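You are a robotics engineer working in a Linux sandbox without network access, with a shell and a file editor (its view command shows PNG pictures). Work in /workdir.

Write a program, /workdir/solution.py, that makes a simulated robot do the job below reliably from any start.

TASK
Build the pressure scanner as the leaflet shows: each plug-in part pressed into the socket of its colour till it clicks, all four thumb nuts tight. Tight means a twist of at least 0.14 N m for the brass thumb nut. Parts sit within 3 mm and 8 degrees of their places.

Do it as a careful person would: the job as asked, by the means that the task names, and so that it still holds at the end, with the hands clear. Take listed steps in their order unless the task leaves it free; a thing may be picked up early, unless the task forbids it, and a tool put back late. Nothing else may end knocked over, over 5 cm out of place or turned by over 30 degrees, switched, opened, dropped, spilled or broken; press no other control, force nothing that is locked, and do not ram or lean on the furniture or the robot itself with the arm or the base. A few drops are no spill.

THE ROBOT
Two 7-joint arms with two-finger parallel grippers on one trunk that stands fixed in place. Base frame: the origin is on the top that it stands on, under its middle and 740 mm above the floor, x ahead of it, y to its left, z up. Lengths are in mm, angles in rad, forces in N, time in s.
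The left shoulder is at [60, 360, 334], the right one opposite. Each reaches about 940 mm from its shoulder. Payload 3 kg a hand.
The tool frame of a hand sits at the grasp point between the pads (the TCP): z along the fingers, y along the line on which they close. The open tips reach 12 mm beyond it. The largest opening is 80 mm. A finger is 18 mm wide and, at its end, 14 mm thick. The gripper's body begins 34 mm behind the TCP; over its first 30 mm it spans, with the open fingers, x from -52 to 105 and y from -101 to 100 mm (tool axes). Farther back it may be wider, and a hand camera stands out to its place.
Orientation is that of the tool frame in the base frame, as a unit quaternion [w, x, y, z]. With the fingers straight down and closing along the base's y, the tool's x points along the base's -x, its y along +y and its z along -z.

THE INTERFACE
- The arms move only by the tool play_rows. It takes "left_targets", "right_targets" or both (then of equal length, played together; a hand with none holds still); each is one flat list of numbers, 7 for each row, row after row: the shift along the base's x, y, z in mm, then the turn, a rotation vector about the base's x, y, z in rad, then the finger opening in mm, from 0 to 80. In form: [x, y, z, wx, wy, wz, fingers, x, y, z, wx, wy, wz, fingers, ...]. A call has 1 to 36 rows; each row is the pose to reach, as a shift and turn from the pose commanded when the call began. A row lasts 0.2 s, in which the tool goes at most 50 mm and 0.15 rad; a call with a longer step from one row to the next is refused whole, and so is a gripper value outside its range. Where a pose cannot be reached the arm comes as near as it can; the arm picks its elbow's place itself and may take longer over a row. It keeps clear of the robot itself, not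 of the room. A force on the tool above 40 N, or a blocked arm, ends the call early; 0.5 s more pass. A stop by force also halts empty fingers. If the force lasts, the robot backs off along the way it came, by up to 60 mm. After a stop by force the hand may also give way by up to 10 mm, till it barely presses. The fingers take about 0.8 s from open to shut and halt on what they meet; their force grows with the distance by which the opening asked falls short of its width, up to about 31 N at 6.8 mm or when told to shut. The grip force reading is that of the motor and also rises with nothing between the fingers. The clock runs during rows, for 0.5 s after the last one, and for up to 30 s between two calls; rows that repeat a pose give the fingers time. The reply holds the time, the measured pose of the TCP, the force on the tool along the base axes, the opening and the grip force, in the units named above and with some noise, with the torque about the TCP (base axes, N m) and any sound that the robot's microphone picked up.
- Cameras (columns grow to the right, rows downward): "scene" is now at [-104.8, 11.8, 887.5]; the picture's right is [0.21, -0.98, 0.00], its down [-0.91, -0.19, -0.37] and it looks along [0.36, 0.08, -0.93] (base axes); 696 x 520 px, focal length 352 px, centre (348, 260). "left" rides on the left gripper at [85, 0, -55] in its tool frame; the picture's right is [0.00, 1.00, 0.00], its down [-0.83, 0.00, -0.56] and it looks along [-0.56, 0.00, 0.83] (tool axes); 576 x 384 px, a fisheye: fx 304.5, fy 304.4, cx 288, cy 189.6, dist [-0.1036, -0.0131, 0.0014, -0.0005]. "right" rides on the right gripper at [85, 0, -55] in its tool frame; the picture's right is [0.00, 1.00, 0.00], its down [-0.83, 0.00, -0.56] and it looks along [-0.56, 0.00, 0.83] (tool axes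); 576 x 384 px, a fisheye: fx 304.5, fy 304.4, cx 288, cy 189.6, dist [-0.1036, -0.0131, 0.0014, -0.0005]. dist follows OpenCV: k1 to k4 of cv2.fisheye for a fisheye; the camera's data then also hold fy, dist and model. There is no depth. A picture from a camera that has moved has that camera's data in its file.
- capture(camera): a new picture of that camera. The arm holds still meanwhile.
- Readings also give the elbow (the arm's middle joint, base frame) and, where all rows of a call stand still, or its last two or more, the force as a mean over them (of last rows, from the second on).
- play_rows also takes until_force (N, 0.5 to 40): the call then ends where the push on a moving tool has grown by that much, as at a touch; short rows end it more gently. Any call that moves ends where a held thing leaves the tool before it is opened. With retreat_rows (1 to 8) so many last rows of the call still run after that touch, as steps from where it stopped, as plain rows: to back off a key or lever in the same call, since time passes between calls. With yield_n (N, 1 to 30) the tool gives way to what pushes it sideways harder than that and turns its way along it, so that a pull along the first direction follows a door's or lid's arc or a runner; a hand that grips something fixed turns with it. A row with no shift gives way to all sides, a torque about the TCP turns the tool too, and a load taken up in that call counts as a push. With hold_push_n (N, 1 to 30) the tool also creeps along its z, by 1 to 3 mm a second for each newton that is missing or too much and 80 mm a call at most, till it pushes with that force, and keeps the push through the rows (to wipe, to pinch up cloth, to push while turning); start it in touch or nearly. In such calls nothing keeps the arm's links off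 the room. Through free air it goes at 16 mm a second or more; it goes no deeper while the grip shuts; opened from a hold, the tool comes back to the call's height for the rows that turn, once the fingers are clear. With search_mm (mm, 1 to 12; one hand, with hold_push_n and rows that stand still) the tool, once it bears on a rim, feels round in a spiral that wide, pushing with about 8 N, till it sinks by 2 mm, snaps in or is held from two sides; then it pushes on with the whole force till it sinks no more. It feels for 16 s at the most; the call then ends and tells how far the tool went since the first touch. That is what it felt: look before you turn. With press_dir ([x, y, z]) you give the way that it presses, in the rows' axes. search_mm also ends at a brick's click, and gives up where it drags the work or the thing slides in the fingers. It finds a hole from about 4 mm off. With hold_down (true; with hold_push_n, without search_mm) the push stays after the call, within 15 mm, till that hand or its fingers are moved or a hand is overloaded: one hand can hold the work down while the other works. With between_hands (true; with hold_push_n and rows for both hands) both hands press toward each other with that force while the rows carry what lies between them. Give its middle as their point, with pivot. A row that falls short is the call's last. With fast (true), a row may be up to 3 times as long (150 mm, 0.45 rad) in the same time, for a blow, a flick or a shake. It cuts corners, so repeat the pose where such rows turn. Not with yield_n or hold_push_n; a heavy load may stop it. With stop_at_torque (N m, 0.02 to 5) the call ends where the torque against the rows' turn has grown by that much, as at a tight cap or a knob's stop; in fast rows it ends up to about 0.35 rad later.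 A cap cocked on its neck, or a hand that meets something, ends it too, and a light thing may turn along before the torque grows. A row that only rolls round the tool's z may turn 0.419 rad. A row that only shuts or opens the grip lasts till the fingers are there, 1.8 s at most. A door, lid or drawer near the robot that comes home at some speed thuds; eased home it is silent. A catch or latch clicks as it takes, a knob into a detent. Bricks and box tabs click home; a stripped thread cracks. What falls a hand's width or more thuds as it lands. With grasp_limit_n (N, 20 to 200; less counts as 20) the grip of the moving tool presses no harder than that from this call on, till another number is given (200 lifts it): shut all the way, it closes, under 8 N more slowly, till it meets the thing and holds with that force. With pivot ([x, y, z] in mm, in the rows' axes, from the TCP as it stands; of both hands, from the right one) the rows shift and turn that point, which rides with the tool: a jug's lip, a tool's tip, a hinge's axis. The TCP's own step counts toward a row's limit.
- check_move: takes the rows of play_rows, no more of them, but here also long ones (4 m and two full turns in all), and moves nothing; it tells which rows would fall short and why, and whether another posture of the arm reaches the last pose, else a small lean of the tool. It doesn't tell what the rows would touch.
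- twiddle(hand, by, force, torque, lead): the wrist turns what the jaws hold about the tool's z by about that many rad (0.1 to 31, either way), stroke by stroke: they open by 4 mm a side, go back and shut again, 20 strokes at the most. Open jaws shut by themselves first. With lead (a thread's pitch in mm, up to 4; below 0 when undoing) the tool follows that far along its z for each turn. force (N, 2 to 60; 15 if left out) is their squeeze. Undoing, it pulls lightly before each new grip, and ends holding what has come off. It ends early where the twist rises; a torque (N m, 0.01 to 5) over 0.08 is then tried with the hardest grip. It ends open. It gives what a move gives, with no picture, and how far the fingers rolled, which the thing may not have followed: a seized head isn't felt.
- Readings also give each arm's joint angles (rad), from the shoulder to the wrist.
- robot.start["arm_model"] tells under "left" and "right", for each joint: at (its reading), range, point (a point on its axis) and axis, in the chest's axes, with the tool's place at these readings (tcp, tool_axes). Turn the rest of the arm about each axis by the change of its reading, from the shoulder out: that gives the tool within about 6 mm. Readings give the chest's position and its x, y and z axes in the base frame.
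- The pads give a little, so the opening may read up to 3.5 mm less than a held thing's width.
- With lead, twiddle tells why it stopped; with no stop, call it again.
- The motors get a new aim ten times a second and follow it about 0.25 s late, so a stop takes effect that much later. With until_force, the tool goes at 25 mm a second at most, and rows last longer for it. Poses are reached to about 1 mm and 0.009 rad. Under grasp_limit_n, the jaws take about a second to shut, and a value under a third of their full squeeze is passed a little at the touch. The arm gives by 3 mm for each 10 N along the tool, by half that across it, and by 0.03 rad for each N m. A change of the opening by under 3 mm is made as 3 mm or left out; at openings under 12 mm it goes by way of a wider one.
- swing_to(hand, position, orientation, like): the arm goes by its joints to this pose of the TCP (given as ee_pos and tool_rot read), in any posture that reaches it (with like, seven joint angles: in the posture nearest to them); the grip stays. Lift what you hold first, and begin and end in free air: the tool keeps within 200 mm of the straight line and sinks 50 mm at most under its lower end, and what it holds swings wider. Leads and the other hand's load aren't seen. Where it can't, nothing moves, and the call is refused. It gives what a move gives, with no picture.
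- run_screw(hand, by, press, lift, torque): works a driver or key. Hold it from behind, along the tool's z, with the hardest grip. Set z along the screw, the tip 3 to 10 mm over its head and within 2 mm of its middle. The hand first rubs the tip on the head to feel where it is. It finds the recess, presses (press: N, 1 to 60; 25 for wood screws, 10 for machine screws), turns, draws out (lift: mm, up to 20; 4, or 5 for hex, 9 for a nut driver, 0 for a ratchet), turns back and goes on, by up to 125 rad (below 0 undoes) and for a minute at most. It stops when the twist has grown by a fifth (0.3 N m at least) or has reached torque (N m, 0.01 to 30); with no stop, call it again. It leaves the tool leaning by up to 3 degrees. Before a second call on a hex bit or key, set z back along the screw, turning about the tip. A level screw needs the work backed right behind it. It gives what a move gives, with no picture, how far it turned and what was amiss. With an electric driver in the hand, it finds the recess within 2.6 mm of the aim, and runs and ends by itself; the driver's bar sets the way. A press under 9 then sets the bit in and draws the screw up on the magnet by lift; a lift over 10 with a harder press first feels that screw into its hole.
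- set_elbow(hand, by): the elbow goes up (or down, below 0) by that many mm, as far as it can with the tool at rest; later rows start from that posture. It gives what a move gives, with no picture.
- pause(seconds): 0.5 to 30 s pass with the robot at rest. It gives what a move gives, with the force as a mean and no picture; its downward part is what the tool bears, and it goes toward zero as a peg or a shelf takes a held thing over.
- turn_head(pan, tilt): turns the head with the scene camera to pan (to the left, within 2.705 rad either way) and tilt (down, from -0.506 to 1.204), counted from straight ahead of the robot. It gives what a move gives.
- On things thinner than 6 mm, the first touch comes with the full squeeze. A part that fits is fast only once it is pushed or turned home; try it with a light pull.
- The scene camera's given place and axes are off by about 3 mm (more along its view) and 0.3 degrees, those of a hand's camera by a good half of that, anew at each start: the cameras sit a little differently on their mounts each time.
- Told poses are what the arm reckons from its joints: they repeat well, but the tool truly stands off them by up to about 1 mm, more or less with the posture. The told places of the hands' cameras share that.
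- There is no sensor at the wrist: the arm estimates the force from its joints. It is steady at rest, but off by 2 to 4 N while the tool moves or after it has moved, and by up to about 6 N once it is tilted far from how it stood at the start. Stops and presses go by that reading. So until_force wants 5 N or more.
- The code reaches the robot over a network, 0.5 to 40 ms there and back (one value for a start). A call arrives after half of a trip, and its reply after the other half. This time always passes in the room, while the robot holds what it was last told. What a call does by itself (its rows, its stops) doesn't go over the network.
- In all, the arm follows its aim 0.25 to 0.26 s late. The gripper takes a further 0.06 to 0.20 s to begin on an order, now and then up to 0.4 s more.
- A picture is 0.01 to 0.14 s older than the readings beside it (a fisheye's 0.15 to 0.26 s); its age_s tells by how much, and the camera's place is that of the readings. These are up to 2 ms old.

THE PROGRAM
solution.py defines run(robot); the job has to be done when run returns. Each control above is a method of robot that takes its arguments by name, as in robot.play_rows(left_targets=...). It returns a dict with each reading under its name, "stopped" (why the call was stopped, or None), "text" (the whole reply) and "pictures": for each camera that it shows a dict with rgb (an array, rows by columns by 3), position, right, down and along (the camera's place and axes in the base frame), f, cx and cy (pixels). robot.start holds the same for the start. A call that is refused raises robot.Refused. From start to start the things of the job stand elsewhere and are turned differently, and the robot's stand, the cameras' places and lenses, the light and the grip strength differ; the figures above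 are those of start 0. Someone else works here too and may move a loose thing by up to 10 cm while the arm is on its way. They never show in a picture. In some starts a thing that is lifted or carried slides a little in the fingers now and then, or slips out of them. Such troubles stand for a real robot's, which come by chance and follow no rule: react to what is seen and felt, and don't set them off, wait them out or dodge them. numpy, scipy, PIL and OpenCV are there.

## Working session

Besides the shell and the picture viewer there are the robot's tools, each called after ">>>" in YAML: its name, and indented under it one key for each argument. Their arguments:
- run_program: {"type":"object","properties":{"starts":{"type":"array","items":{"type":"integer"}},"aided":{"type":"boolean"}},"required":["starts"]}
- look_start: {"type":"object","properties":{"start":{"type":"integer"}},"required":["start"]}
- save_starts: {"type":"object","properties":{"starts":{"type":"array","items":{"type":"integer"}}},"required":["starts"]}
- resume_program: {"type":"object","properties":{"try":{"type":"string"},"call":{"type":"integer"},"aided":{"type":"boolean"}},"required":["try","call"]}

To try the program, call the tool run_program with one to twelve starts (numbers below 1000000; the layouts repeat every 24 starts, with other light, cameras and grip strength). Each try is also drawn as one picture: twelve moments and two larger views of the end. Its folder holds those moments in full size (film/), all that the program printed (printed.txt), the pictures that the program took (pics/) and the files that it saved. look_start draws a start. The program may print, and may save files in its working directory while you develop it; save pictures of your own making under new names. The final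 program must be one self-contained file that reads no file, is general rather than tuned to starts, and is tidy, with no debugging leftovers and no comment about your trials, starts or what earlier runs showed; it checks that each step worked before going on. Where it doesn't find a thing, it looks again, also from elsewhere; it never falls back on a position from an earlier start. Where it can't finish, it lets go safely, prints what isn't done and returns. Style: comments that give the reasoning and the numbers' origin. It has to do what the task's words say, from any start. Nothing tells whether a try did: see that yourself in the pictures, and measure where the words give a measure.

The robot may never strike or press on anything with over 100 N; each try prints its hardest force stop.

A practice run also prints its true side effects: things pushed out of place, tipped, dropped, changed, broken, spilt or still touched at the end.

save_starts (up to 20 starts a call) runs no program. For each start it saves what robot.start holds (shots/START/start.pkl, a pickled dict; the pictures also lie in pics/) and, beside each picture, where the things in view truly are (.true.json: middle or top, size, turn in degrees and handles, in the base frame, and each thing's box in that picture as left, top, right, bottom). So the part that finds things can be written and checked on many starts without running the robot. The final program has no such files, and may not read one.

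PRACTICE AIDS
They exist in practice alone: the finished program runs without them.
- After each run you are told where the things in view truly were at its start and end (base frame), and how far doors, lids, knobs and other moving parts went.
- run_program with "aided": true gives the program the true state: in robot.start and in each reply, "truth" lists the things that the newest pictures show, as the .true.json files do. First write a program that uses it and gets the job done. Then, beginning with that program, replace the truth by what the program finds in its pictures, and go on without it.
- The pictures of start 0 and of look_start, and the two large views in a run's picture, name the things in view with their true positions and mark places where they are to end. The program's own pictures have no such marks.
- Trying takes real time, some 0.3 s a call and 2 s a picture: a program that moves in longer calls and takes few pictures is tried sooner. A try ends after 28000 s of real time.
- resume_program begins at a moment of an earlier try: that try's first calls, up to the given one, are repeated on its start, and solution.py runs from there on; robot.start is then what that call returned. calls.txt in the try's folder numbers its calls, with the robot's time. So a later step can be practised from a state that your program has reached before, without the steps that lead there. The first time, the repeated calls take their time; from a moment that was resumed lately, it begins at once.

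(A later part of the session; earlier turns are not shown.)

```bash
cd /workdir; cat src/50_arm.py src/60_motion.py src/70_space.py
```

```text
# ----------------------------------------------------------------------------------- kinematics

# Link lengths as they follow from robot.start["arm_model"]: upper arm, offset of the elbow,
# forearm, offset of the wrist, and wrist to TCP.
UPPER_ARM, ELBOW_OFFSET, FOREARM, WRIST_OFFSET, HAND_LENGTH = 316, 82.5, 384, 88, 207
RELAXED = np.array([0, -0.2, 0, 2.2, 0, 1.1, -0.785])  # elbow up, tool down, last joint centred


def bead_row(link, start, end, radius, count):
    return [[link, *point, radius] for point in np.linspace(start, end, count)]


# The arm as balls (link, x, y, z, radius), measured in pictures of it. The links are
# 0 shoulder, 1 upper arm, 2 and 3 the two sides of the elbow, 4 forearm, 5 wrist, 6 hand.
BALLS = np.array(
    bead_row(0, (0, -75, 0), (0, -25, -120), 55, 3)
    + bead_row(1, (0, 75, 0), (0, 0, 150), 55, 4)
    + bead_row(2, (-82, 0, -100), (0, 56, 0), 55, 4)
    + bead_row(3, (0, -56, 0), (-82, 0, 110), 55, 4)
    + bead_row(4, (0, 0, -235), (0, 20, -195), 55, 2)
    + bead_row(4, (0, 65, -140), (0, 90, -60), 36, 3)
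    + bead_row(4, (0, 78, 0), (0, 78, 0), 52, 1)
    + bead_row(5, (0, 0, 0), (-50, 0, 0), 50, 2)
    + bead_row(5, (-88, 0, -40), (-88, 0, 70), 46, 4))


def hand_points(gap):
    """Points all over the hand's surface in the tool frame, closest together on the fingers."""
    body = grid([-19, 0, 19], spread(-101, 101, 12), [-35, -55, -78, -100])
    small_box = grid([-52, -40, -28], [-16, 0, 16], [-44, -62, -79])
    lens = [[x, y, z] for x, z in ((76, -62), (87, -54), (98, -47), (110, -66), (90, -81), (55, -78))
            for y in (-13, 0, 13)]
    handle = grid([-20, 20], [-100, -70, 70, 92], [-125, -145])
    tips = grid(spread(-9, 9, 3), gap / 2 + spread(0, 14, 3.5), [TIP, 4, -2, -8])
    roots = np.vstack([grid([-10, 0, 10], gap / 2 + np.array([out - 10, out]), [z])
                       for out, z in ((19, -15), (24, -22), (26, -30))])
    fingers = np.vstack([tips, roots])
    return np.vstack([fingers, fingers * [1, -1, 1], body, small_box, lens, handle])


TIP = 12  # the fingertips reach this far beyond the TCP


def body_distance(points, foot_scale=1.0):
    """Distance from the parts of the robot that never move: the mast and the arms' feet."""
    radial = np.hypot(points[..., 0], points[..., 1])
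    drum = box_distance(np.stack([radial, points[..., 2]], -1), (-50, -50), (50, 80))
    plate = box_distance(points, (-110, -29, -50), (64, 29, 102))  # no hand is to go under it
    upright = points + np.multiply.outer(0.13 * np.maximum(points[..., 2] - 100, 0), X)  # it leans back
    nearest = np.minimum(np.minimum(drum, plate), box_distance(upright, (-45, -18, 0), (10, 18, 1000)))
    aside = np.abs(points[..., 1]) - 360
    column = np.stack([np.hypot(points[..., 0] - 60, aside), points[..., 2]], -1)
    foot = np.stack([points[..., 0] - 60, aside, points[..., 2]], -1)
    for part in (box_distance(column, (-58, -50), (58, 260)),
                 box_distance(foot, (-105, -35, -50), (25, 35, 100)) - 40,
                 box_distance(foot, (-125, -62, -50), (42, 62, -12)) - 30):
        nearest = np.minimum(nearest, part * foot_scale)
    return nearest


class Chain:
    """Kinematics of one arm. Joint angles are as the robot reads them."""

    def __init__(self, model, chest):
        self.shoulder = np.add(model["point"][0], chest)
        self.low, self.high = np.array(model["range"]).T
        sense = np.sign(model["axis"][0][2])  # one arm counts its rolling joints the other way
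        self.sense = np.array([sense, 1, sense, 1, sense, 1, sense])

    def links(self, joints):
        """Poses of the seven links, the last being the tool; for one posture or a stack."""
        angles = np.moveaxis(joints * self.sense, -1, 0)
        steps = (self.shoulder, 0 * X, UPPER_ARM * Z, 0 * X, FOREARM * Z - ELBOW_OFFSET * X, 0 * X,
                 HAND_LENGTH * Z - WRIST_OFFSET * X)
        pose, poses = np.eye(4), []
        for index, (step, angle) in enumerate(zip(steps, angles)):
            pose = pose @ pose_of(step, rotation(np.multiply.outer(angle, Y if index % 2 else Z)))
            if index == 2:
                pose = pose @ pose_of(ELBOW_OFFSET * X)
            poses.append(pose)
        return np.stack(poses, -3)

    def postures(self, tools, rolls):
        """Inverse kinematics in closed form, for each tool pose and each angle of the last joint.

        Gives two postures (wrist bent either way) for each angle, NaN where there is none.
        """
        def dot(a, b):
            return (a * b).sum(-1, keepdims=True)

        tool_x, tool_y, tool_z, tcp = (tools[:, None, :3, k] for k in range(4))
        q7 = np.tile(rolls * self.sense[6], 2)[..., None]
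        bend = np.repeat([1, -1], np.shape(rolls)[-1])[:, None]
        x6, y6 = np.sin(q7) * tool_y - np.cos(q7) * tool_x, np.sin(q7) * tool_x + np.cos(q7) * tool_y
        reach = tcp - HAND_LENGTH * tool_z - WRIST_OFFSET * x6 - self.shoulder
        with np.errstate(invalid="ignore"):
            # The distance from shoulder to wrist fixes the elbow's angle.
            a = 2 * (FOREARM * UPPER_ARM - ELBOW_OFFSET ** 2)
            b = 2 * ELBOW_OFFSET * (FOREARM + UPPER_ARM)
            rest = dot(reach, reach) - UPPER_ARM ** 2 - FOREARM ** 2 - 2 * ELBOW_OFFSET ** 2
            q4 = math.atan2(b, a) + np.arccos(rest / math.hypot(a, b))
            # That fixes the forearm's angle to this line, and it is square to joint 6.
            along = UPPER_ARM * np.cos(q4) + ELBOW_OFFSET * np.sin(q4) + FOREARM
            across = ELBOW_OFFSET * (np.cos(q4) - 1) - UPPER_ARM * np.sin(q4)
            u, v = dot(reach, x6), dot(reach, tool_z)
            q6 = np.arctan2(u, v) - bend * np.arccos(along / np.hypot(u, v))
        fore = np.sin(q6) * x6 + np.cos(q6) * tool_z
        x4 = (reach - along * fore) / across
        y4 = np.cross(fore, x4)
        upper = np.cos(q4) * fore - np.sin(q4) * x4
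        # Of the shoulder's two ways to point the upper arm, take the one that twists it less.
        y2 = unit(np.cross(Z, upper))
        y2 = y2 * np.where(dot(y2, y4) < 0, -1, 1)
        q1 = np.arctan2(-y2[..., :1], y2[..., 1:2])
        q2 = np.arctan2(dot(np.cross(Z, upper), y2), upper[..., 2:])
        q3 = np.arctan2(dot(np.cross(y2, y4), upper), dot(y2, y4))
        q5 = np.arctan2(dot(np.cross(y4, y6), fore), dot(y4, y6))
        return np.concatenate(np.broadcast_arrays(q1, q2, q3, q4, q5, q6, q7), -1) * self.sense

    def balls(self, joints):
        """Middles of the arm's BALLS, for one posture or a stack."""
        links = self.links(joints)[..., BALLS[:, 0].astype(int), :, :]
        middles = BALLS[:, None, 1:4] * [1, self.sense[0], 1]  # the arms are mirror images
        return placed(links, middles)[..., 0, :]

    def strain(self, joints):
        """How awkward postures are: infinite near a joint's limit or with the wrist turned over."""
        margin = np.minimum(joints - self.low, self.high - joints)
        strain = np.square(joints - RELAXED) @ [0.1, 0.1, 0.6, 0, 0.5, 0, 0.02]
        # The elbow is all but straight at 0.5 rad, long before its limit.
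        margin[..., 3] = np.minimum(margin[..., 3], joints[..., 3] - 0.55)
        strain = strain + 60 * np.square(np.maximum(0.35 - margin, 0)).sum(-1)
        usable = (margin.min(-1) > 0.15) & (np.abs(joints[..., 4]) < 1.7)
        return np.where(usable, strain, np.inf)

    def solve(self, tools, near=None):
        """The best posture for each tool pose, and its strain; with near, close to that posture."""
        rolls = spread(self.low[6], self.high[6], 0.05)
        for _ in range(2):  # twice, as an upright upper arm twists a lot for a little roll
            options = self.postures(tools, rolls)
            strains = self.strain(options)
            ranks = strains + (0 if near is None else 3 * np.square(options - near[..., None, :]).sum(-1))
            best = np.arange(len(tools)), np.where(np.isnan(ranks), np.inf, ranks).argmin(1)
            rolls = options[best][:, 6:] + spread(-0.05, 0.05, 0.002)
        return np.nan_to_num(options[best]), strains[best]

# --------------------------------------------------------------------------------------- motion

OPEN = 80
TOUCH = 6  # just above the 2 to 4 N by which a moving arm misjudges its force
GIVE = (0.15, 0.15, 0.3)  # mm for each newton, with the fingers pointing down
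DOWN = np.diag([-1.0, 1.0, -1.0])


class Setback(Exception):
    """A step did not work out; the caller looks again and retries."""


class Impasse(Exception):
    """The job cannot be finished."""


def hand_axes(yaw, pitch=0.0):
    """Fingers down, turned by yaw, then pitched about their closing line (camera going up)."""
    return rotation(np.multiply.outer(yaw, Z)) @ DOWN @ rotation(np.multiply.outer(pitch, Y))


class Link:
    """The calls to the robot, with its newest readings and the sounds heard so far."""

    def __init__(self, robot):
        self.robot, self.readings, self.sounds = robot, robot.start, []

    def call(self, control, **arguments):
        self.readings = getattr(self.robot, control)(**arguments)
        if self.readings.get("heard"):
            self.sounds.append(str(self.readings["heard"]))
        return self.readings["stopped"]


class Arm:
    """One arm with its hand and camera. Its moves return why they were stopped, or None."""

    def __init__(self, link, side):
        self.link, self.side = link, side
        self.chain = Chain(link.readings["arm_model"][side], link.readings["chest position"])
        self.aim = self.tool  # the commanded pose, from which rows count
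        self.opening = OPEN
        self.mount, self.table = np.eye(4), None  # what the first survey tells of its camera
        self.held = None  # the Grasp in which it holds a part

    def reading(self, name):
        return np.array(self.link.readings[f"{self.side}_{name}"], float)

    @property
    def tool(self):
        axes = Rotation.from_quat(np.roll(self.reading("tool_rot"), -1)).as_matrix()
        return pose_of(self.reading("ee_pos"), axes)

    @property
    def joints(self):
        return self.reading("joint angles")

    @property
    def gap(self):
        return float(self.reading("finger_gap"))

    @property
    def load(self):
        """Points of the held part in the tool frame."""
        return placed(self.held.hold, self.held.kind.shape.points[::9]) if self.held else np.zeros((0, 3))

    def _play(self, shift, turn, count, **options):
        rows = np.linspace(0, 1, count + 1)[1:, None] * np.concatenate([shift, turn])
        targets = np.column_stack([rows, np.full(count, self.opening)]).ravel().tolist()
        stopped = self.link.call("play_rows", **{f"{self.side}_targets": targets}, **options)
        self.aim = nudged(self.aim, rows[-1])
        if stopped or distance(self.aim, self.tool) > 2:  # twice what the arm may miss a pose by
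            self.aim = self.tool
        return stopped

    def move(self, goal, step=30, **options):
        """Goes straight to the pose, step mm a row."""
        shift, turn = goal[:3, 3] - self.aim[:3, 3], turn_between(self.aim, goal)
        count = math.ceil(max(np.linalg.norm(shift) / step, np.linalg.norm(turn) / 0.12, 1))
        return self._play(shift, turn, min(count, 36), **options)

    def feel(self, goal, step=1.5, force=TOUCH):
        """Goes slowly toward the pose till it touches something; returns by how much it is short."""
        way = unit(goal[:3, 3] - self.aim[:3, 3])
        self.move(goal, step, until_force=force)
        return float((goal[:3, 3] - self.tool[:3, 3]) @ way)

    def search(self, force):
        """Feels round for a hole while pressing down, then takes off what is left of the push."""
        self.stay(5, hold_push_n=force, press_dir=[0, 0, -1], search_mm=4)
        if np.linalg.norm(self.reading("force")) > TOUCH:
            self._play(self.reading("force") * GIVE, np.zeros(3), 3)
            self.aim = self.tool

    def stay(self, rows=1, **options):
        return self._play(np.zeros(3), np.zeros(3), rows, **options)

    def roll(self, angle, step=0.4, **options):
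        """Turns about the fingers' direction, clockwise as seen from the wrist."""
        return self._play(np.zeros(3), angle * self.aim[:3, 2], max(math.ceil(abs(angle) / step), 1), **options)

    def grip(self, opening, **options):
        self.opening = opening
        return self.stay(**options)

    def swing(self, joints):
        """Goes straight in the joints; in halves or by rows where the robot refuses the whole."""
        goal = self.chain.links(joints)[-1]
        orientation = np.roll(Rotation.from_matrix(goal[:3, :3]).as_quat(), 1)
        try:
            stopped = self.link.call("swing_to", hand=self.side, position=goal[:3, 3].tolist(),
                                     orientation=orientation.tolist(), like=joints.tolist())
        except self.link.robot.Refused:
            if distance(goal, self.aim) > 80 or np.linalg.norm(turn_between(goal, self.aim)) > 1:
                return self.swing((self.joints + joints) / 2) or self.swing(joints)
            return self.move(goal, step=15) or (distance(goal, self.tool) > 5 and "it fell short") or None
        self.aim = self.tool if stopped else goal
        return stopped

    def look(self):
        time.sleep(0.5)  # the arm settles, and a fisheye's picture is up to 0.26 s old
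        picture = self.link.robot.capture(camera=self.side)["pictures"][self.side]
        return View(picture, self.gap, self.mount, self.table)


# ---------------------------------------------------------------------------------------- space

CLUTTER = 28  # no small part, rail or holder on the table is taller
# The robot keeps this far from its arms, and 18 to 34 mm from their feet, so that room round the
# feet counts for less.
BERTH, FOOT_SCALE = 15, 0.3
PARKED = np.array([-0.8, -0.6, 0, 2.3, 0, 1.44, -0.4])  # high up and turned outward


def ball_distance(points, middles, radii):
    squares = np.square(points).sum(-1)[..., None] + np.square(middles).sum(-1)[..., None, :]
    squares -= 2 * points @ np.swapaxes(middles, -1, -2)
    return (np.sqrt(np.abs(squares)) - radii).min(-1)


def tightness(room, least, ample):
    """A cost for having only so much room: nothing when ample, 4 at the least, infinite below."""
    return np.where(room < least, np.inf, 4 * np.square(np.maximum(ample - room, 0) / (ample - least)))


class Space:
    """Knows what stands in the way, and takes the arms around it while the other one is parked."""

    def __init__(self, arms):
        self.arms = arms
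        self.things = {}  # name: (shape, pose) of the large things
        self.floor = CLUTTER  # travelling hands stay above this
        self.mishaps = []  # (arm, tool pose) that were tried in vain

    def other(self, arm):
        return self.arms[arm is self.arms[0]]

    def things_but(self, name):
        return [thing for key, thing in self.things.items() if key != name]

    def distance(self, points, but=None):
        """How far points are from the large things."""
        nearest = np.full(points.shape[:-1], np.inf)
        for shape, pose in self.things_but(but):
            local = (points - pose[:3, 3]) @ pose[:3, :3]
            room = box_distance(local, *shape.bounds)
            close = room < 90  # farther off, the bounds tell enough
            room[close] = np.min([box_distance(local[close], *box) for box in shape.solids], 0)
            nearest = np.minimum(nearest, room)
        return nearest

    def arm_clearance(self, arm, joints, others=PARKED):
        """For each posture, the least room round the arm's links and between hand and robot."""
        balls, radii, inner_links = arm.chain.balls(joints), BALLS[:, 4], BALLS[:, 0] < 2
        hand = placed(arm.chain.links(joints)[:, -1], hand_points(OPEN / 2)[::-3])
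        chain = self.other(arm).chain
        # A ball of 125 mm, 70 mm behind the TCP, holds the other hand with its camera.
        other = np.vstack([chain.balls(others), placed(chain.links(others)[-1], -70 * Z[None])]), np.append(radii, 125)
        outer = balls[:, ~inner_links]
        rooms = [np.minimum(self.distance(outer), outer[..., 2] - CLUTTER) - radii[~inner_links],
                 body_distance(outer, 0.85) - radii[~inner_links],
                 body_distance(hand, FOOT_SCALE),
                 ball_distance(balls, *other) - radii - BERTH,
                 ball_distance(hand, *other) - BERTH,
                 ball_distance(hand, balls[:, inner_links], radii[inner_links]) - BERTH]
        return np.hstack(rooms).min(1)

    def clearance(self, arm, joints, others=PARKED):
        """For each posture in free air, the least room round arm, hand and load."""
        hand = placed(arm.chain.links(joints)[:, -1], np.vstack([hand_points(arm.gap), arm.load]))
        room = np.minimum(self.distance(hand), hand[..., 2] - self.floor).min(1)
        return np.minimum(room, self.arm_clearance(arm, joints, others))

    def reach(self, arm, tools):
        """A posture for each tool pose, and a cost for how awkward it is to get there."""
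        joints, strain = arm.chain.solve(tools)
        cost = strain + tightness(self.arm_clearance(arm, joints), 4, 30)
        # Where the easiest posture is cramped, the elbow may swing aside.
        cramped = np.flatnonzero(cost > strain + 0.5)
        others = arm.chain.postures(tools[cramped], joints[cramped, 6:] + [-0.8, -0.5, -0.25, 0.25, 0.5, 0.8])
        costs = arm.chain.strain(others)
        usable = costs < cost[cramped, None]
        costs[usable] += tightness(self.arm_clearance(arm, others[usable]), 4, 30)
        for index, postures, options in zip(cramped, others, costs):
            if options.min() < cost[index]:
                joints[index], cost[index] = postures[options.argmin()], options.min()
        cost += 0.2 * np.abs(joints - arm.joints).max(1)
        for tried in (tool for who, tool in self.mishaps if who is arm):
            difference = (tools - tried)[:, :3] / [0.4, 0.4, 0.4, 30]
            cost += 6 * np.exp(-np.square(difference).sum((1, 2)))
        return joints, cost

    def route(self, arm, goal):
        """Postures to swing through: the shortest roomy way by some stops up in the air."""
        stops, others = [arm.joints, goal], self.other(arm).joints
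        for end in stops[:2]:
            tools = shifted(arm.chain.links(end)[-1], grid([0, 120, -100], [0], [60, 170]))
            postures, strain = arm.chain.solve(tools, end)
            eased = end + 0.35 * np.vstack([np.eye(7)[:3], -np.eye(7)[:4]])  # one large joint moved
            stops += [*postures[np.isfinite(strain)], *eased[np.isfinite(arm.chain.strain(eased))],
                      [end[0] + end[2], -0.1, 0, 2, 0, 1.24, end[6]]]
        stops += [[heading, -0.1, 0, 2, 0, 1.24, goal[6]] for heading in (0, 0.8)]  # drawn in, and high up
        rooms = self.clearance(arm, np.array(stops), others)
        stops = np.array(stops)[(rooms > 8) | (np.arange(len(stops)) < 2)]

        def narrowness(a, b):
            leg = np.linspace(stops[a], stops[b], math.ceil(np.abs(stops[b] - stops[a]).max() / 0.04) + 2)
            # Where a leg starts or ends in a narrow place, it only must not get narrower.
            ample = min([25] + [rooms[end] for end in (a, b) if end < 2])
            return float(tightness(self.clearance(arm, leg, others).min(), min(8, ample - 3), ample))

        # A* search, which judges a leg's narrowness only when its turn comes.
        queue, reached = [(0, 0, True, [0])], set()
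        while queue:
            outlook, cost, judged, way = heapq.heappop(queue)
            if way[-1] in reached or cost == np.inf:
                continue
            if not judged:
                extra = narrowness(*way[-2:])
                heapq.heappush(queue, (outlook + extra, cost + extra, True, way))
            elif way[-1] == 1:
                return stops[way[1:]]
            else:
                reached.add(way[-1])
                for index, stop in enumerate(stops):
                    onward = cost + np.abs(stop - stops[way[-1]]).max() + 0.3 * (index != 1)
                    heapq.heappush(queue, (onward + np.abs(stop - goal).max(), onward, False, [*way, index]))
        raise Setback("there is no free way for the arm")

    def travel(self, arm, goal):
        if goal is not PARKED:
            self.park(self.other(arm))
        try:
            for joints in self.route(arm, goal):
                if arm.swing(joints):
                    raise Setback("the arm was stopped on its way")
        except Setback:
            self.mishaps.append((arm, arm.chain.links(goal)[-1]))
            raise

    def is_parked(self, arm):
        return np.abs(arm.joints - PARKED).max() < 0.3

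    def park(self, arm):
        if not self.is_parked(arm):
            self.travel(arm, PARKED)

    def go_to_best(self, arms, tools, costs=0.0):
        """Takes one of the arms to the best of the tool poses in free air; returns which to which."""
        options = []
        for arm in arms:
            joints, effort = self.reach(arm, tools)
            total = costs + effort + self.is_parked(arm) + tightness(self.clearance(arm, joints), 6, 25)
            options.append((total.min(), arm, total.argmin(), joints[total.argmin()]))
        cost, arm, index, joints = min(options, key=lambda option: option[0])
        if not np.isfinite(cost):
            raise Setback("there is no room for the hand")
        self.travel(arm, joints)
        return arm, index
```

```bash
cd /workdir; cat src/75_lookout.py src/80_grasp.py
```

```text
# ------------------------------------------------------------------------------- looking around

# From 410 mm up, above the leaflet, these views overlap on all of the table that the arms reach.
SURVEY = {"right": [(170, -520), (430, -420), (430, -120), (170, -170)],
          "left": [(400, 400), (430, 130), (170, 170)]}
PLUMB = 0.6  # the hand's pitch at which its camera looks straight down
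STRAY = 130  # a part may have been moved by 10 cm, or have tumbled about as far


class Lookout:
    """Finds things with the hand cameras."""

    def __init__(self, space):
        self.space = space
        self.overview = []  # the views of the last survey
        self.work = BASE  # the base with all that is built on it
        self.loose_boards = [SENSOR_BOARD, LOGGER_BOARD]
        self.hint = None  # where the wanted part was last seen or let go
        self.emptied = []  # where parts were taken from since the survey
        self.duds = []  # (name, place) where such a part was sought in vain

    def look_at(self, target, reach, pitches, arms=None, yaws=circle(16), away_from=None):
        """A view of the target from that far off, best with the first of the hand's pitches."""
        yaw, pitch, stretch = grid(yaws, pitches, [1, 1.4]).T
        axes = hand_axes(yaw, pitch)
        eyes = target - reach * stretch[:, None] * (axes @ CAMERA[:3, 2])
        costs = 2 * np.abs(pitch - pitches[0]) + 6 * (stretch - 1)
        if away_from is not None:
            costs += 30 * np.maximum(unit(eyes - target) @ unit(away_from - target) - 0.83, 0)
        sight = np.linspace(target, eyes, 12)[4:]
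        costs[np.minimum(self.space.distance(sight), body_distance(sight)).min(0) < 10] = np.inf
        tools = pose_of(eyes - axes @ CAMERA[:3, 3], axes)
        return self.space.go_to_best(arms or self.space.arms, tools, costs)[0].look()

    def first_survey(self):
        """The same as survey, while the leaflet's place and the cameras' quirks are unknown."""
        self.space.floor = 275  # the leaflet is 265 high
        for arm in self.space.arms:
            arm.move(shifted(arm.aim, max(340 - arm.aim[2, 3], 0) * Z))
            arm.move(shifted(arm.aim, min(540 - arm.aim[0, 3], 0) * X))  # away from the wall
        self.survey()
        self.space.floor = CLUTTER

    def survey(self, offset=np.zeros(3)):
        """Looks over the whole table and places the large things."""
        overview = []
        for arm in self.space.arms:
            views = [self.look_at([x, y, 0] + offset, 410, [PLUMB], [arm], [-0.3, 0, 0.3]) for x, y in SURVEY[arm.side]]
            if arm.table is None:
                arm.mount, arm.table = find_mount(views), table_tone(views)
                for view in views:
                    view.pose, view.table = view.told @ arm.mount, arm.table
            overview += views
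        self.overview, self.emptied = overview, []
        leaflet = find_leaflet(overview)
        self.space.things["leaflet"] = LEAFLET, leaflet
        for kind in [self.work, *self.loose_boards]:
            self.place_large(kind, overview, (0, -500), (650, 500))
        if BASE.name not in self.space.things:
            raise Setback("the base is not to be seen")
        # A wall runs behind the leaflet. To the left lies another kit with a leaflet of its own.
        wall, left = leaflet[0, 3] + 210, self.base_pose[1, 3] + 450
        room = Shape(2000).block((wall + 500, 0), (1000, 4000), 0, 2000, None)
        room.block((700, left + 500), (1000, 1000), 0, 60, None).block((900, left + 600), (1000, 1000), 0, 270, None)
        self.space.things["room"] = room, np.eye(4)

    @property
    def base_pose(self):
        return self.space.things[BASE.name][1]

    def place_large(self, kind, views, low, high):
        """Seeks the base or a board between two corners and notes its pose; tells if it did."""
        places, clearness = spots(kind, views, self.space.things_but(kind.name), low, high, [12, 40])
        for place in places[np.argsort(-clearness)[:3]]:
            match = locate(kind, sorted(views, key=lambda view: np.linalg.norm(view.eye - place))[:3], place)
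            if match.quality > kind.least:
                self.space.things[kind.name] = kind.shape, match.pose
                return True
        return False

    def candidates(self, kind, views, low, high, heights, near=None):
        """Spots of the kind, the likeliest first."""
        places, clearness = spots(kind, views, self.space.things_but(kind.name), low, high, heights)
        for name, dud in self.duds:
            clearness -= 0.25 * (name == kind.name) * (np.linalg.norm((places - dud)[:, :2], axis=1) < 12)
        if near is not None:
            clearness -= np.minimum(np.linalg.norm((places - near)[:, :2], axis=1) / 100, 0.3)
        return list(places[np.argsort(-clearness)])

    def inspect(self, kind, spot):
        """Looks closely, from two sides, for a part at or near a spot; returns its Match or None."""
        reach = 230 if kind.large else 185
        # A part on the work does not stand out against its like there, so it is sought right at the spot.
        on_work = [spot] * bool(self.space.distance(spot[None], kind.name)[0] < 15 and spot is self.hint)
        for _ in range(2):
            aim, above = spot, self.look_at(spot, reach, [PLUMB, 0.3, 0.9, 0])
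            around = on_work + self.candidates(kind, [above], spot - STRAY, spot + STRAY, [spot[2]], spot)
            if not around:
                self.duds.append((kind.name, aim))
                return None
            spot = around[0]
            if np.linalg.norm(spot - aim) < 40:
                break
            self.duds.append((kind.name, aim))
        views = [above, self.look_at(spot, reach - 20, [0, 0.3, PLUMB, 0.9], away_from=above.eye)]
        span = 4 * kind.patch
        for place in on_work + self.candidates(kind, views, spot - span, spot + span, spread(6, 72, 6), spot)[:2]:
            match = locate(kind, views, place)
            core = placed(match.pose, np.add([kind.pinch], (4.5, 0, -3)))  # inside it, clear of any bore
            if match.quality > kind.least and self.space.distance(core, kind.name)[0] > 0.5:
                return match
        self.duds.append((kind.name, spot))
        return None

    def find(self, kind):
        """The Match of a loose part of this kind. Surveys the table anew, from elsewhere, if need be."""
        for effort in range(4):
            if effort:
                self.survey(40 * rotation(2.1 * effort * Z)[1])
            # The kit's parts lie nearer to its base than the other kit does, unless they strayed.
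            middle, spare = self.base_pose[1, 3], 60 * effort
            corners = (-120, middle - 600 - spare), (650, middle + 420 + spare)
            places = [place for place in self.candidates(kind, self.overview, *corners, [12, 20, 45][:2 + effort])
                      if all(np.linalg.norm((place - gone)[:2]) > 12 for gone in self.emptied)]
            if self.hint is not None:
                places.insert(0, self.hint)
            for place in places[:3 + effort]:
                match, self.hint = self.inspect(kind, place), None
                if match:
                    self.hint = centre_of(kind, match.pose)
                    return match
        raise Impasse(f"no {kind.name} is to be found")


# ------------------------------------------------------------------------------------- grasping

PINCH = 6  # the pads bear best this far beyond the TCP
RISE = 50  # the hand hovers this far above a grasp, which lifts a part over the CLUTTER
# Near the table the hand pitches only so far, before its camera or its other side touches.
LOWEST_PITCH, HIGHEST_PITCH = -0.56, 0.86
PITCHES = (0, 0.22, -0.22, 0.45, -0.4, 0.65, LOWEST_PITCH, HIGHEST_PITCH)
ROCKING = 0.2  # a part let go this far from upright rocks onto its foot; it topples from 0.38 on
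DETOUR = 6  # the cost of having to lay a part down and grip it again


class Grasp(typing.NamedTuple):
    kind: Kind
    hold: np.ndarray  # the part's pose in the tool frame
    width: float
    opening: float
    pitch: float  # the hand's pitch for laying the part down, as nearly upright as may be
    square: bool  # whether the part can be fitted as it is held
    cost: float


def grasps(kind, pose):
    """All ways to grip a part at this pose, the plainest first, without regard to what is near."""
    upright = pose[2, 2] > 0.9
    sides = [(hand_axes(heading), kind.widths[int(abs(math.cos(heading)) > 0.5)], kind.pinch)
             for heading in circle(kind.turns if kind.round and upright else 4)]
    if not upright:  # it may also be taken by its ends, though only to move it
        sides += [(rotation(turn * math.pi / 2 * X), kind.shape.bounds[1, 2], kind.shape.middle) for turn in (-1, 1)]
    body = min(kind.shape.solids, key=lambda box: box_distance(kind.pinch - 2 * Z, *box))
    top = placed(pose, grid(*body.T))[:, 2].max()
    spares = [5] if kind.large else [8, 5]  # a finger just fits between a board's chip and its sockets
    found = []
    for axes, width, pinch in sides:
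        heights = (pose[:3, :3] @ axes)[2]
        if not width or abs(heights[1]) > 0.75:
            continue
        by_ends = abs(axes[2, 1]) > 0.5
        for lean in PITCHES:
            pitch = lean if upright else math.remainder(lean + math.atan2(-heights[0], -heights[2]), 2 * math.pi)
            # Laid down, it is so many quarter turns from upright; the fewer the better.
            quarters = [round(pitch / (math.pi / 2))]
            if not by_ends:
                quarters += [k for k in (-1, 0, 1)
                             if LOWEST_PITCH - ROCKING < pitch - k * math.pi / 2 < HIGHEST_PITCH + ROCKING]
            left = min(quarters, key=abs)
            laying = np.clip(pitch - left * math.pi / 2, LOWEST_PITCH, HIGHEST_PITCH)
            square = upright and lean == 0
            cost = 2 * abs(lean) + DETOUR * (0 if square else 2.2 if by_ends else 1 + abs(left))
            tool = pose @ pose_of(pinch, axes @ rotation(pitch * Y)) @ pose_of(-PINCH * Z)
            lowest = placed(tool, hand_points(width + 8))[:, 2].min()
            for rise, slide, spare in grid([0, 3, 6, 10], [0, -4, 4], spares):
                lift = rise + max(1.5 - lowest, 0)
                if not rise or (top - lowest - lift >= 4.4 and not kind.large):  # the pads must overlap it
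                    moved = shifted(tool, lift * Z + slide * unit(np.cross(tool[:3, 1], Z)))
                    found.append(Grasp(kind, inverse(moved) @ pose, width, width + spare, laying, square,
                                       cost + 0.3 * rise + 0.3 * abs(slide) + 0.2 * (8 - spare)))
    return sorted(found, key=lambda grasp: grasp.cost)


class Clutter:
    """Tells from pictures where a hand would meet the small things on the table.

    What is seen against the bare table is free air, and so is what lies above the foam or a rail
    against which it is seen. Things of known shape are left out: they are avoided by that shape.
    """

    UNSEEN = 1e4

    def __init__(self, views, things):
        self.views, self.ceilings = views, []
        for view in views:
            shades = view.shades
            ceiling = np.select([shades["table"] > 0.5, shades["pink"] > 0.3, shades["black"] > 0.1],
                                [0, 12.5, 14.5], CLUTTER).astype(np.float32)
            ceiling = cv2.morphologyEx(ceiling, cv2.MORPH_OPEN, np.ones((3, 3)))  # rims mix two shades
            ceiling = np.dstack([ceiling, cv2.dilate(ceiling, np.ones((7, 7)))])
            for shape, pose in things:
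                paint(ceiling, view, pose, shape.solids, (self.UNSEEN, self.UNSEEN))
            ceiling[view.open < 1] = self.UNSEEN
            self.ceilings.append(ceiling)

    def cost(self, hands):
        """For each set of points: a high cost for those in something, a low one for those close by."""
        low = hands[..., 2] < CLUTTER
        ceiling = np.min([sample(ceiling, view.project(hands[low]).round())
                          for view, ceiling in zip(self.views, self.ceilings)], 0)
        depth = np.zeros(low.shape + (2,))
        depth[low] = np.clip((ceiling - hands[low][:, 2:]) / 4, 0, 1) * (ceiling < self.UNSEEN)
        return np.sqrt(depth.sum(1)) @ [2.5, 0.4]


def hands_at(tools, openings):
    closed, per_mm = hand_points(0), hand_points(1) - hand_points(0)
    return placed(tools, closed + np.multiply.outer(openings, per_mm))


def over_posts(kind, seat):
    """The shift that lifts a part from its seat clear over the posts; a board's end may dip."""
    return (POST_TOP + 14 + 20 * kind.large - seat[2, 3]) * Z


def fittings(space, grasp, seat, arm=None):
    """The tool poses that put a part held like this on its seat, and their costs for hand and arm."""
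    tools = seat @ level_pose(0 * Z, circle(grasp.kind.turns)) @ inverse(grasp.hold)
    hands = hands_at(tools, grasp.width + 5)
    costs = tightness(space.distance(hands).min(1), 0, 6) / 2
    costs += tightness(space.distance(hands, BASE.name).min(1), 3, 25)
    if arm:
        raised = shifted(tools, over_posts(grasp.kind, seat))
        costs += np.maximum(space.reach(arm, tools)[1], space.reach(arm, raised)[1])
    return tools, costs


def choose_grasp(space, kind, match, seat):
    """The best Grasp for a part, with the arm for it and that arm's posture above the part."""
    options = grasps(kind, match.pose)
    clutter = Clutter(match.views, [(kind.shape, match.pose), *space.things_but("room")])
    onward = {}  # how hard it is to fit the part, by arm and by the hand's quarter turns against the part
    for quarter, heading in enumerate(circle(4)):
        hold = inverse(pose_of(kind.pinch + PINCH * Z, hand_axes(heading)))
        plain = options[0]._replace(hold=hold, width=kind.widths[1 - quarter % 2])
        for arm in space.arms:
            onward[arm, quarter] = fittings(space, plain, seat, arm)[1].min() if plain.width else np.inf
    if min(onward.values()) == np.inf:
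        raise Impasse(f"no hand can get at the place of the {kind.name}")

    best = (np.inf,)
    for start in range(0, len(options), 100):
        batch = options[start:start + 100]
        if batch[0].cost + 1 > best[0]:
            break
        tools = match.pose @ inverse(np.array([grasp.hold for grasp in batch]))
        hands = hands_at(tools, np.array([grasp.opening for grasp in batch]))
        costs = np.array([grasp.cost for grasp in batch]) + clutter.cost(hands)
        # The fingers may come close to things; the rest of the hand is known less well.
        room = space.distance(hands, kind.name) * np.where(hand_points(0)[:, 2] > -10, 3, 1)
        costs += tightness(room.min(1), 2, 15)
        for arm in space.arms:
            joints, effort = space.reach(arm, above(tools, RISE))
            total = costs + np.maximum(effort, space.reach(arm, tools)[1]) + space.is_parked(arm)
            for index in np.flatnonzero(total < best[0]):
                grasp, cost = batch[index], total[index]
                if grasp.square:
                    quarter = round(yaw_of(grasp.hold) / (math.pi / 2) + 2) % 4
                    handicap = onward[arm, quarter] - min(onward.values())
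                    grasp = grasp._replace(square=handicap < 3)
                    cost += handicap if grasp.square else DETOUR
                if cost < best[0]:
                    best = cost, grasp, arm, joints[index]
    if best[0] == np.inf:
        raise Setback(f"no hand can get at the {kind.name}")
    return best[1:]


def above(tools, height):
    """Tool poses raised as steeply as may be without moving the pads sideways."""
    closing = tools[..., :3, 1]
    return shifted(tools, height * unit(Z - closing[..., 2:] * closing))


def clear_places(lookout, kind, arms):
    """The twenty best places on the bare table for the arms to hand a part on, and their costs."""
    space, views = lookout.space, lookout.overview
    xs, ys = np.arange(0, 640, 5), np.arange(-800, 600, 5)
    bare = plan_view(views, [view.shades["table"] for view in views], xs, ys, 5) > 0.6
    room = 5 * cv2.distanceTransform(np.pad(bare, 1).astype(np.uint8), cv2.DIST_L2, 5)[1:-1:6, 1:-1:6].ravel()
    places = grid(xs[::6], ys[::6], [0])
    room = np.minimum(room, space.distance(places)) - np.abs(kind.shape.bounds[:, :2]).max()
    headroom = np.minimum(body_distance(places), space.distance(places + 90 * Z))
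    # A little chance keeps the same poor place from being chosen over and over.
    costs = tightness(room, 10, 70) + tightness(headroom, 30, 130) + RANDOM.random(len(places))
    for arm in arms:  # an arm is at its handiest some 450 mm from its shoulder
        costs += np.square((np.linalg.norm((places - arm.chain.shoulder)[:, :2], axis=1) - 450) / 180)
    best = np.argsort(costs)[:20]
    return places[best], costs[best]


def layings(lookout, arm, taker):
    """Tool poses that lay the held part where the taker can grip it better, and their costs."""
    grasp, kind, space = arm.held, arm.held.kind, lookout.space
    places, costs = (np.repeat(values, 12, 0) for values in clear_places(lookout, kind, (arm, taker)))
    laid = on_table(kind, pose_of(places, hand_axes(np.tile(circle(12), 20), grasp.pitch) @ grasp.hold[:3, :3]))
    tools = laid @ inverse(grasp.hold)
    tools = shifted(tools, max(1.5 - hands_at(tools[0], grasp.width + 12)[:, 2].min(), 0) * Z)
    resting = on_table(kind, levelled(kind, laid[0]))
    next_grasp = grasps(kind, resting)[0]
    next_tools = laid @ inverse(laid[0]) @ resting @ inverse(next_grasp.hold)
    clutter = Clutter(lookout.overview, [])
    for user, poses, opening in ((arm, tools, grasp.width + 12), (taker, next_tools, next_grasp.opening)):
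        hands = hands_at(poses, opening)
        costs += clutter.cost(hands) + tightness(space.distance(hands).min(1), 8, 30) + space.reach(user, poses)[1]
    return tools, costs
```

```bash
cd /workdir; cat src/90_job.py
```

```text
# -------------------------------------------------------------------------------------- the job

ATTEMPTS = 12  # for each step
PLUG_LENGTH = 6
PRESS = 28  # push fits take up to 24 N, and the arm may overrate its push by 4 N
THREAD_START = 4.5  # a nut slips down its post till it is this far above its seat
THREAD_TURN = THREAD_START / 0.8 * 2 * math.pi  # an M5 thread has a pitch of 0.8
NUT_GRIP = 30  # the fingers then slip at 0.3 N m: twice the task's twist, yet too little to turn the base
# How far a part may be off: as it is gripped, and as it is seated, in the base's axes;
# while it is held, and if it has slid down or swivelled between the pads, in the tool's.
GRIPPED = (2, 2, 0.1, 0.02, 0.02, 0.02)
SEATED = (0.5, 0.5, 2, 0.03, 0.03, 0.03)
HELD = (0.5, 0.3, 0.2, 0.02, 0.02, 0.02)
SLID = (0.4, 0.3, 3, 0.03, 0.15, 0.02)


class Job:
    """Does the leaflet's steps, each till it is seen and felt to have worked."""

    def __init__(self, robot):
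        self.link = Link(robot)
        self.space = Space([Arm(self.link, "right"), Arm(self.link, "left")])
        self.lookout = Lookout(self.space)
        self.arm = self.space.arms[0]  # the one that handled a part last
        self.to_do = list(STEPS)
        self.set_down = False  # whether this step's part was let go in its place
        self.tries = 0  # with this grip: two at fitting it, then two at laying it down neatly
        self.wound = 0  # how far it has been turned, if it is a nut

    def build(self):
        self.persist(self.lookout.first_survey)
        while self.to_do:
            kind, place = self.to_do[0]
            self.space.mishaps, self.lookout.hint = [], None
            self.set_down, self.wound = False, 0
            if kind is NUT:
                self.persist(self.install, kind, np.add(place, THREAD_START * Z))
                self.persist(self.tighten, place)
            else:
                self.persist(self.install, kind, place)
            self.add_to_work(kind, place)
            self.to_do.pop(0)

    def persist(self, action, *arguments):
        for _ in range(ATTEMPTS):
            try:
                return action(*arguments)
            except (Setback, self.link.robot.Refused) as setback:
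                print(f"Trying again: {setback}.")
                self.back_off()
        raise Impasse("there were too many setbacks")

    def seat(self, place):
        return self.lookout.base_pose @ pose_of(place)

    def install(self, kind, place):
        """Gets a part into its place, from wherever it lies or is held."""
        eye = None
        for _ in range(2 * self.set_down):  # it may be there after all
            view = self.lookout.look_at(centre_of(kind, self.seat(place)), 170, [0, 0.3, PLUMB], away_from=eye)
            self.see_work(view)
            if self.shows_fitted(view, kind, place):
                return
            eye = view.eye
        self.set_down = False
        for _ in range(4):  # enough to move it into the open and turn it off its head
            if not self.arm.held:
                self.pick(kind, self.lookout.find(kind), place)
            self.tries += 1
            if self.tries <= 2:
                self.fit(kind, place)
                return
            self.lay_down(self.fitter(kind, place), anyhow=self.tries > 4)
        raise Setback(f"the {kind.name} cannot be gripped squarely")

    def fitter(self, kind, place):
        """The arm that is better placed to fit a part; in doubt, the one at work."""
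        grasp = grasps(kind, np.eye(4))[0]
        return min(self.space.arms,
                   key=lambda arm: fittings(self.space, grasp, self.seat(place), arm)[1].min() + (arm is not self.arm))

    @property
    def clicked(self):
        return any("snap" in sound or "click" in sound for sound in self.link.sounds)

    def add_to_work(self, kind, place):
        lookout = self.lookout
        lookout.work = lookout.work._replace(shape=lookout.work.shape.joined(kind.shape, place))
        if kind.large:
            lookout.work = lookout.work._replace(shade=kind.shade, patch=kind.patch, least=0.13)
            lookout.loose_boards.pop(0)
            self.space.things.pop(kind.name, None)
        self.space.things[BASE.name] = lookout.work.shape, lookout.base_pose

    # Taking up and laying down

    def pick(self, kind, match, place):
        grasp, arm, joints = choose_grasp(self.space, kind, match, self.seat(place))
        self.arm, self.tries = arm, 0 if grasp.square else 2
        arm.grip(grasp.opening)
        self.space.travel(arm, joints)
        close = found_again(kind.shape, match.pose, arm.look(), GRIPPED)
        if close.fit < 0.17:  # a part scores from 0.25 in its place, and the bare table under 0.05
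            self.space.mishaps.append((arm, arm.aim))
            raise Setback(f"the {kind.name} is no longer where it was")
        pose = shifted(match.pose, centre_of(kind, close.pose) - centre_of(kind, match.pose))
        tool = pose @ inverse(grasp.hold)
        arm.move(above(tool, 28))
        short = arm.feel(tool)
        if short > 1:
            arm.move(above(arm.tool, 0.5))
        if distance(arm.tool, tool) > 3:
            self.space.mishaps.append((arm, tool))
            raise Setback(f"the fingers did not get down round the {kind.name}")
        arm.grip(0)
        if not self.grips(grasp.width):
            arm.grip(grasp.opening)
            self.space.mishaps.append((arm, tool))
            raise Setback(f"the fingers did not close on the {kind.name}")
        # Closing centres the part between the pads, wherever the hand came to stand.
        slip = placed(inverse(arm.tool), tool[None, :3, 3])[0] * [1, 0, 1]
        arm.held = grasp._replace(hold=shifted(grasp.hold, slip))
        self.see_grip()
        self.lookout.emptied.append(centre_of(kind, pose))
        self.space.things.pop(kind.name, None)
        arm.move(shifted(arm.aim, RISE * Z), step=12)
        self.check_hold()

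    def see_grip(self):
        """Notes how far off the pads' middle a part was gripped, before it is lifted and can slide."""
        view, grasp = self.arm.look(), self.arm.held
        guesses = view.tool @ shifted(grasp.hold, np.outer([-2, 0, 2], X))
        match = closest_of(Match(grasp.kind.shape, guess, [view], GRIPPED, spans=WIDE) for guess in guesses)
        off = centre_of(grasp.kind, inverse(view.tool) @ match.pose) - centre_of(grasp.kind, grasp.hold)
        if match.edges > 0.3 and np.linalg.norm(off) < 3.5:
            self.arm.held = grasp._replace(hold=shifted(grasp.hold, off))

    def grips(self, width):
        return -3.5 < self.arm.gap - width < 1.5  # the pads give by up to 3.5 mm

    def check_hold(self):
        arm = self.arm
        if arm.held and arm.gap < 3:
            name, arm.held, self.lookout.hint = arm.held.kind.name, None, np.append(arm.tool[:2, 3], 15)
            raise Setback(f"the {name} slipped out of the fingers")

    def lay_down(self, taker, anyhow=False):
        arm = self.arm
        tools, costs = layings(self.lookout, arm, taker)
        tool = tools[self.space.go_to_best([arm], shifted(tools, RISE * Z), costs)[1]]
        self.see_hold()
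        grasp = arm.held
        arm.move(shifted(tool, (CLUTTER + 2) * Z))
        arm.feel(shifted(tool, -8 * Z))
        lowest = placed(arm.tool, np.vstack([hand_points(arm.gap), arm.load]))[:, 2].min()
        if lowest > 5.5 and not anyhow:  # the lowest rail is 6 high
            self.space.mishaps.append((arm, shifted(tool, RISE * Z)))
            raise Setback(f"something lies where the {grasp.kind.name} was to be laid")
        arm.move(shifted(arm.tool, 0.3 * Z))
        self.lookout.hint = centre_of(grasp.kind, arm.tool @ grasp.hold)
        self.let_go(grasp.width + 12)
        arm.move(shifted(arm.aim, RISE * Z), step=15)

    def let_go(self, opening):
        self.arm.grip(opening)
        self.arm.held = None

    def back_off(self):
        """Raises any low hand into free air, and notes whether a part was lost."""
        for arm in self.space.arms:
            lowest = placed(arm.tool, np.vstack([hand_points(arm.gap), arm.load]))[:, 2].min()
            if lowest < POST_TOP and self.space.clearance(arm, arm.joints[None])[0] < 12:
                arm.feel(shifted(arm.aim, min(POST_TOP + 12 - lowest, RISE) * Z), step=5)
        with contextlib.suppress(Setback):
            self.check_hold()

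    # Fitting

    def see_hold(self):
        """Takes a view past the held part, if any, and notes how that sits in the fingers now."""
        self.check_hold()
        view, grasp = self.arm.look(), self.arm.held
        if not grasp:
            return view
        shape, guess, axes = grasp.kind.shape, view.tool @ grasp.hold, view.tool[:3, :3]
        stayed = Match(shape, guess, [view], GRIPPED, axes)
        slides = grid([0], [0], [0, 3, 6], [0], np.arange(-5, 6) / 10, [0])
        poses = nudged(guess, slides, np.array(grasp.kind.pinch), axes)
        likeliest = poses[np.argsort(-agreement(shape, poses, [view])[0])[:3]]
        slid = closest_of(Match(shape, pose, [view], SLID, axes, WIDE) for pose in [*poses[slides[:, 4] == 0], *likeliest])
        if slid.fit > max(1.3 * stayed.fit, 0.25):
            hold = inverse(view.tool) @ slid.pose
            pitch = np.clip(grasp.pitch - turn_between(grasp.hold, hold)[1], LOWEST_PITCH, HIGHEST_PITCH)
            self.arm.held = grasp._replace(hold=hold, pitch=pitch)
            raise Setback(f"the {grasp.kind.name} has shifted in the fingers")
        return view.past(guess, shape.solids)

    def see_work(self, view):
        """Brings the base's pose up to date. If it has been moved, seeks it from high up and either side."""
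        work, guess = self.lookout.work, self.lookout.base_pose
        match = found_again(work.shape, guess, view, LEVEL)
        if match.edges > 0.3 and match.fit > 0.18:  # chance gives a quarter of the edges at most
            self.space.things[BASE.name] = work.shape, level_pose(match.pose[:3, 3] * [1, 1, 0], yaw_of(match.pose))
            return
        middle, axes, views = guess[:3, 3], hand_axes(circle(16)), []
        for side in (-1, 1):
            tools = pose_of(middle + 200 * Z + side * (self.aside + 70) * axes[..., 1], axes)
            with contextlib.suppress(Setback):
                self.space.go_to_best([self.arm], tools)
                views.append(self.see_hold())
        if views:
            self.lookout.place_large(work, views, middle - 250, middle + 250)
        raise Setback("the base is no longer where it was")

    @property
    def aside(self):
        """A held board hides what is under it, so the camera has to look from this far beside."""
        return np.abs(self.arm.load[:, 1]).max() + 70 if self.arm.held and self.arm.held.kind.large else 0

    def line_up(self, kind, place):
        """Carries the held part over its seat; returns the tool pose that puts it there."""
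        arm, rise = self.arm, over_posts(kind, self.seat(place))
        tools, costs = fittings(self.space, arm.held, self.seat(place), arm)
        tool = tools[costs.argmin()]
        self.space.go_to_best([arm], shifted(tool, rise + np.outer([-self.aside, self.aside], tool[:3, 1])))
        self.see_work(self.see_hold())
        tools, costs = fittings(self.space, arm.held, self.seat(place))
        nearest = np.argmax(tools[:, :3, 1] @ tool[:3, 1])
        if costs[nearest] == np.inf or tools[nearest, 2, 2] > -math.cos(0.3) or not self.grips(arm.held.width):
            self.tries = 2
            raise Setback(f"the {kind.name} cannot be fitted as it is held")
        arm.move(shifted(tools[nearest], rise), step=20)
        if kind.large:
            self.see_hold()
        return tools[nearest]

    def fit(self, kind, place):
        arm = self.arm
        self.insert(kind, self.line_up(kind, place), PLUG_LENGTH if kind.plug else POST_TOP - place[2])
        self.set_down, self.lookout.hint = True, centre_of(kind, arm.tool @ arm.held.hold)
        self.let_go(arm.held.width + 4.5)  # wider, the fingers would catch on the neighbours
        self.check_fitted(kind, place)

    def insert(self, kind, tool, depth):
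        """Lowers the held part that deep over its posts or into its socket, where it must click."""
        arm, self.link.sounds = self.arm, []

        def is_within(height):
            return arm.tool[2, 3] - tool[2, 3] < height

        arm.move(shifted(tool, (depth + 7) * Z), step=12)
        arm.feel(shifted(tool, -2.5 * Z), step=1, force=12 if kind.plug else 8)  # enough to slide in on a chamfer
        if not is_within(3.2) and not self.clicked:  # it may bear on a rim
            arm.search(12 if kind.plug else 8)
        if kind.plug and is_within(PLUG_LENGTH - 0.8) and not self.clicked:
            arm.feel(shifted(arm.aim, -(PRESS * GIVE[2] + PLUG_LENGTH) * Z), step=1, force=PRESS)
        self.check_hold()
        if not (self.clicked if kind.plug else is_within(3.2)):
            raise Setback(f"the {kind.name} did not go home")
        arm.move(shifted(arm.tool, 0.3 * Z))

    def check_fitted(self, kind, place):
        """Draws the hand up off a part and makes sure that it stays in its place."""
        self.arm.move(shifted(self.arm.aim, 40 * Z), step=15)
        view = self.arm.look()
        if not self.shows_fitted(view, kind, place):
            raise Setback(f"the {kind.name} is not seen in its place")

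    def shows_fitted(self, view, kind, place):
        """Whether the view shows the part within the task's 3 mm and 8 degrees of its place."""
        seat, shape = self.seat(place), kind.shape.set_on(self.lookout.work.shape, place)
        match = Match(shape, seat, [view], SEATED, spans=WIDE)
        askew = math.degrees(np.linalg.norm(turn_between(match.pose, seat)))
        # An empty post scores up to 0.3. A plug has been heard to click, so less will do for it.
        return match.fit > (0.2 if kind.plug else 0.33) and distance(match.pose, seat) < 3 and askew < 8

    # Tightening

    def stroke(self):
        """The longest run of rolls, from where the hand is, for which it has room and reach."""
        arm, chain = self.arm, self.arm.chain
        rolls = np.sort((spread(chain.low[6] + 0.15, chain.high[6] - 0.15, 0.1) - arm.joints[6]) * chain.sense[6])
        joints = arm.joints + np.outer(rolls * chain.sense[6], np.eye(7)[6])
        hands = hands_at(chain.links(joints)[:, -1], arm.gap)
        room = np.minimum(self.space.arm_clearance(arm, joints), self.space.distance(hands, BASE.name).min(1))
        here = np.abs(rolls).argmin()
        run = np.cumsum(room < min(10, room[here] - 1))
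        free = rolls[run == run[here]][int(run[here] > 0):]
        return free[0], free[-1]

    def tighten(self, place):
        """Runs a nut down its post, stroke by stroke, till the fingers slip on it."""
        grasp = grasps(NUT, np.eye(4))[0]
        tools, costs = fittings(self.space, grasp, self.seat(place))
        self.arm, index = self.space.go_to_best(self.space.arms, shifted(tools, 45 * Z), costs)
        self.space.mishaps.append((self.arm, self.arm.aim))  # should this try fail, the next is another
        self.arm.grip(grasp.opening)
        self.see_work(self.arm.look())
        if self.arm.feel(fittings(self.space, grasp, self.seat(place))[0][index], step=3) > 2:
            raise Setback("the fingers did not get down round the thumb nut")
        limit = self.wound + 1.5 * THREAD_TURN
        while not self.twist(grasp.width):
            if self.wound > limit:
                raise Setback("the thumb nut did not get tight")
        self.check_fitted(NUT, place)

    def twist(self, width):
        """Turns the nut on by one stroke; tells whether it is tight."""
        arm, (start, end) = self.arm, self.stroke()
        if end - start < 1.1:
            raise Setback("the hand has no room to turn")
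        arm.move(shifted(arm.aim, 6 * Z))  # open, the fingers would catch on the sockets beside the nut
        arm.roll(start)
        arm.feel(shifted(arm.aim, -6 * Z))
        arm.grip(0, grasp_limit_n=NUT_GRIP)
        try:
            if not self.grips(width):
                raise Setback("the fingers did not close on the thumb nut")
            if self.wound > 0.85 * THREAD_TURN:
                if self.is_tight():
                    return True
                start, self.wound = start + 1, self.wound + 1
            arm.roll(end - start, stop_at_torque=0.6)  # more than that, and the hand has met something
            self.wound += end - start
            return False
        finally:
            arm.grip(width + 5.5, grasp_limit_n=200)

    def is_tight(self):
        """Turns the gripped nut on by 1 rad, unless it stands fast.

        The arm's torque reading wanders by as much as the task's twist, but the fingers tell it:
        the nut has eight flats, and its corners force the pads apart only at a twist of
        diameter * sin(22.5 degrees) * grip force. That is 0.16 N m at 24 N, before any friction.
        """
        gaps = [self.arm.gap]
        for _ in range(10):
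            self.arm.roll(0.1)
            gaps.append(self.arm.gap)
            if gaps[-1] - min(gaps) > 0.45:  # two steps of the reading; a corner makes three
                return True
        return False

    def finish(self):
        """Lays down what is still held and takes the hands out of the way."""
        with contextlib.suppress(Impasse):
            self.persist(lambda: self.arm.held and self.lay_down(self.arm, anyhow=True))
        for arm in self.space.arms:
            with contextlib.suppress(Impasse):
                self.persist(self.space.park, arm)


def run(robot):
    job = Job(robot)
    try:
        job.build()
        print("The pressure scanner is built.")
    except Impasse as impasse:
        print(f"Stopped, as {impasse}. Not done: {', '.join(kind.name for kind, _ in job.to_do)}.")
    job.finish()
```

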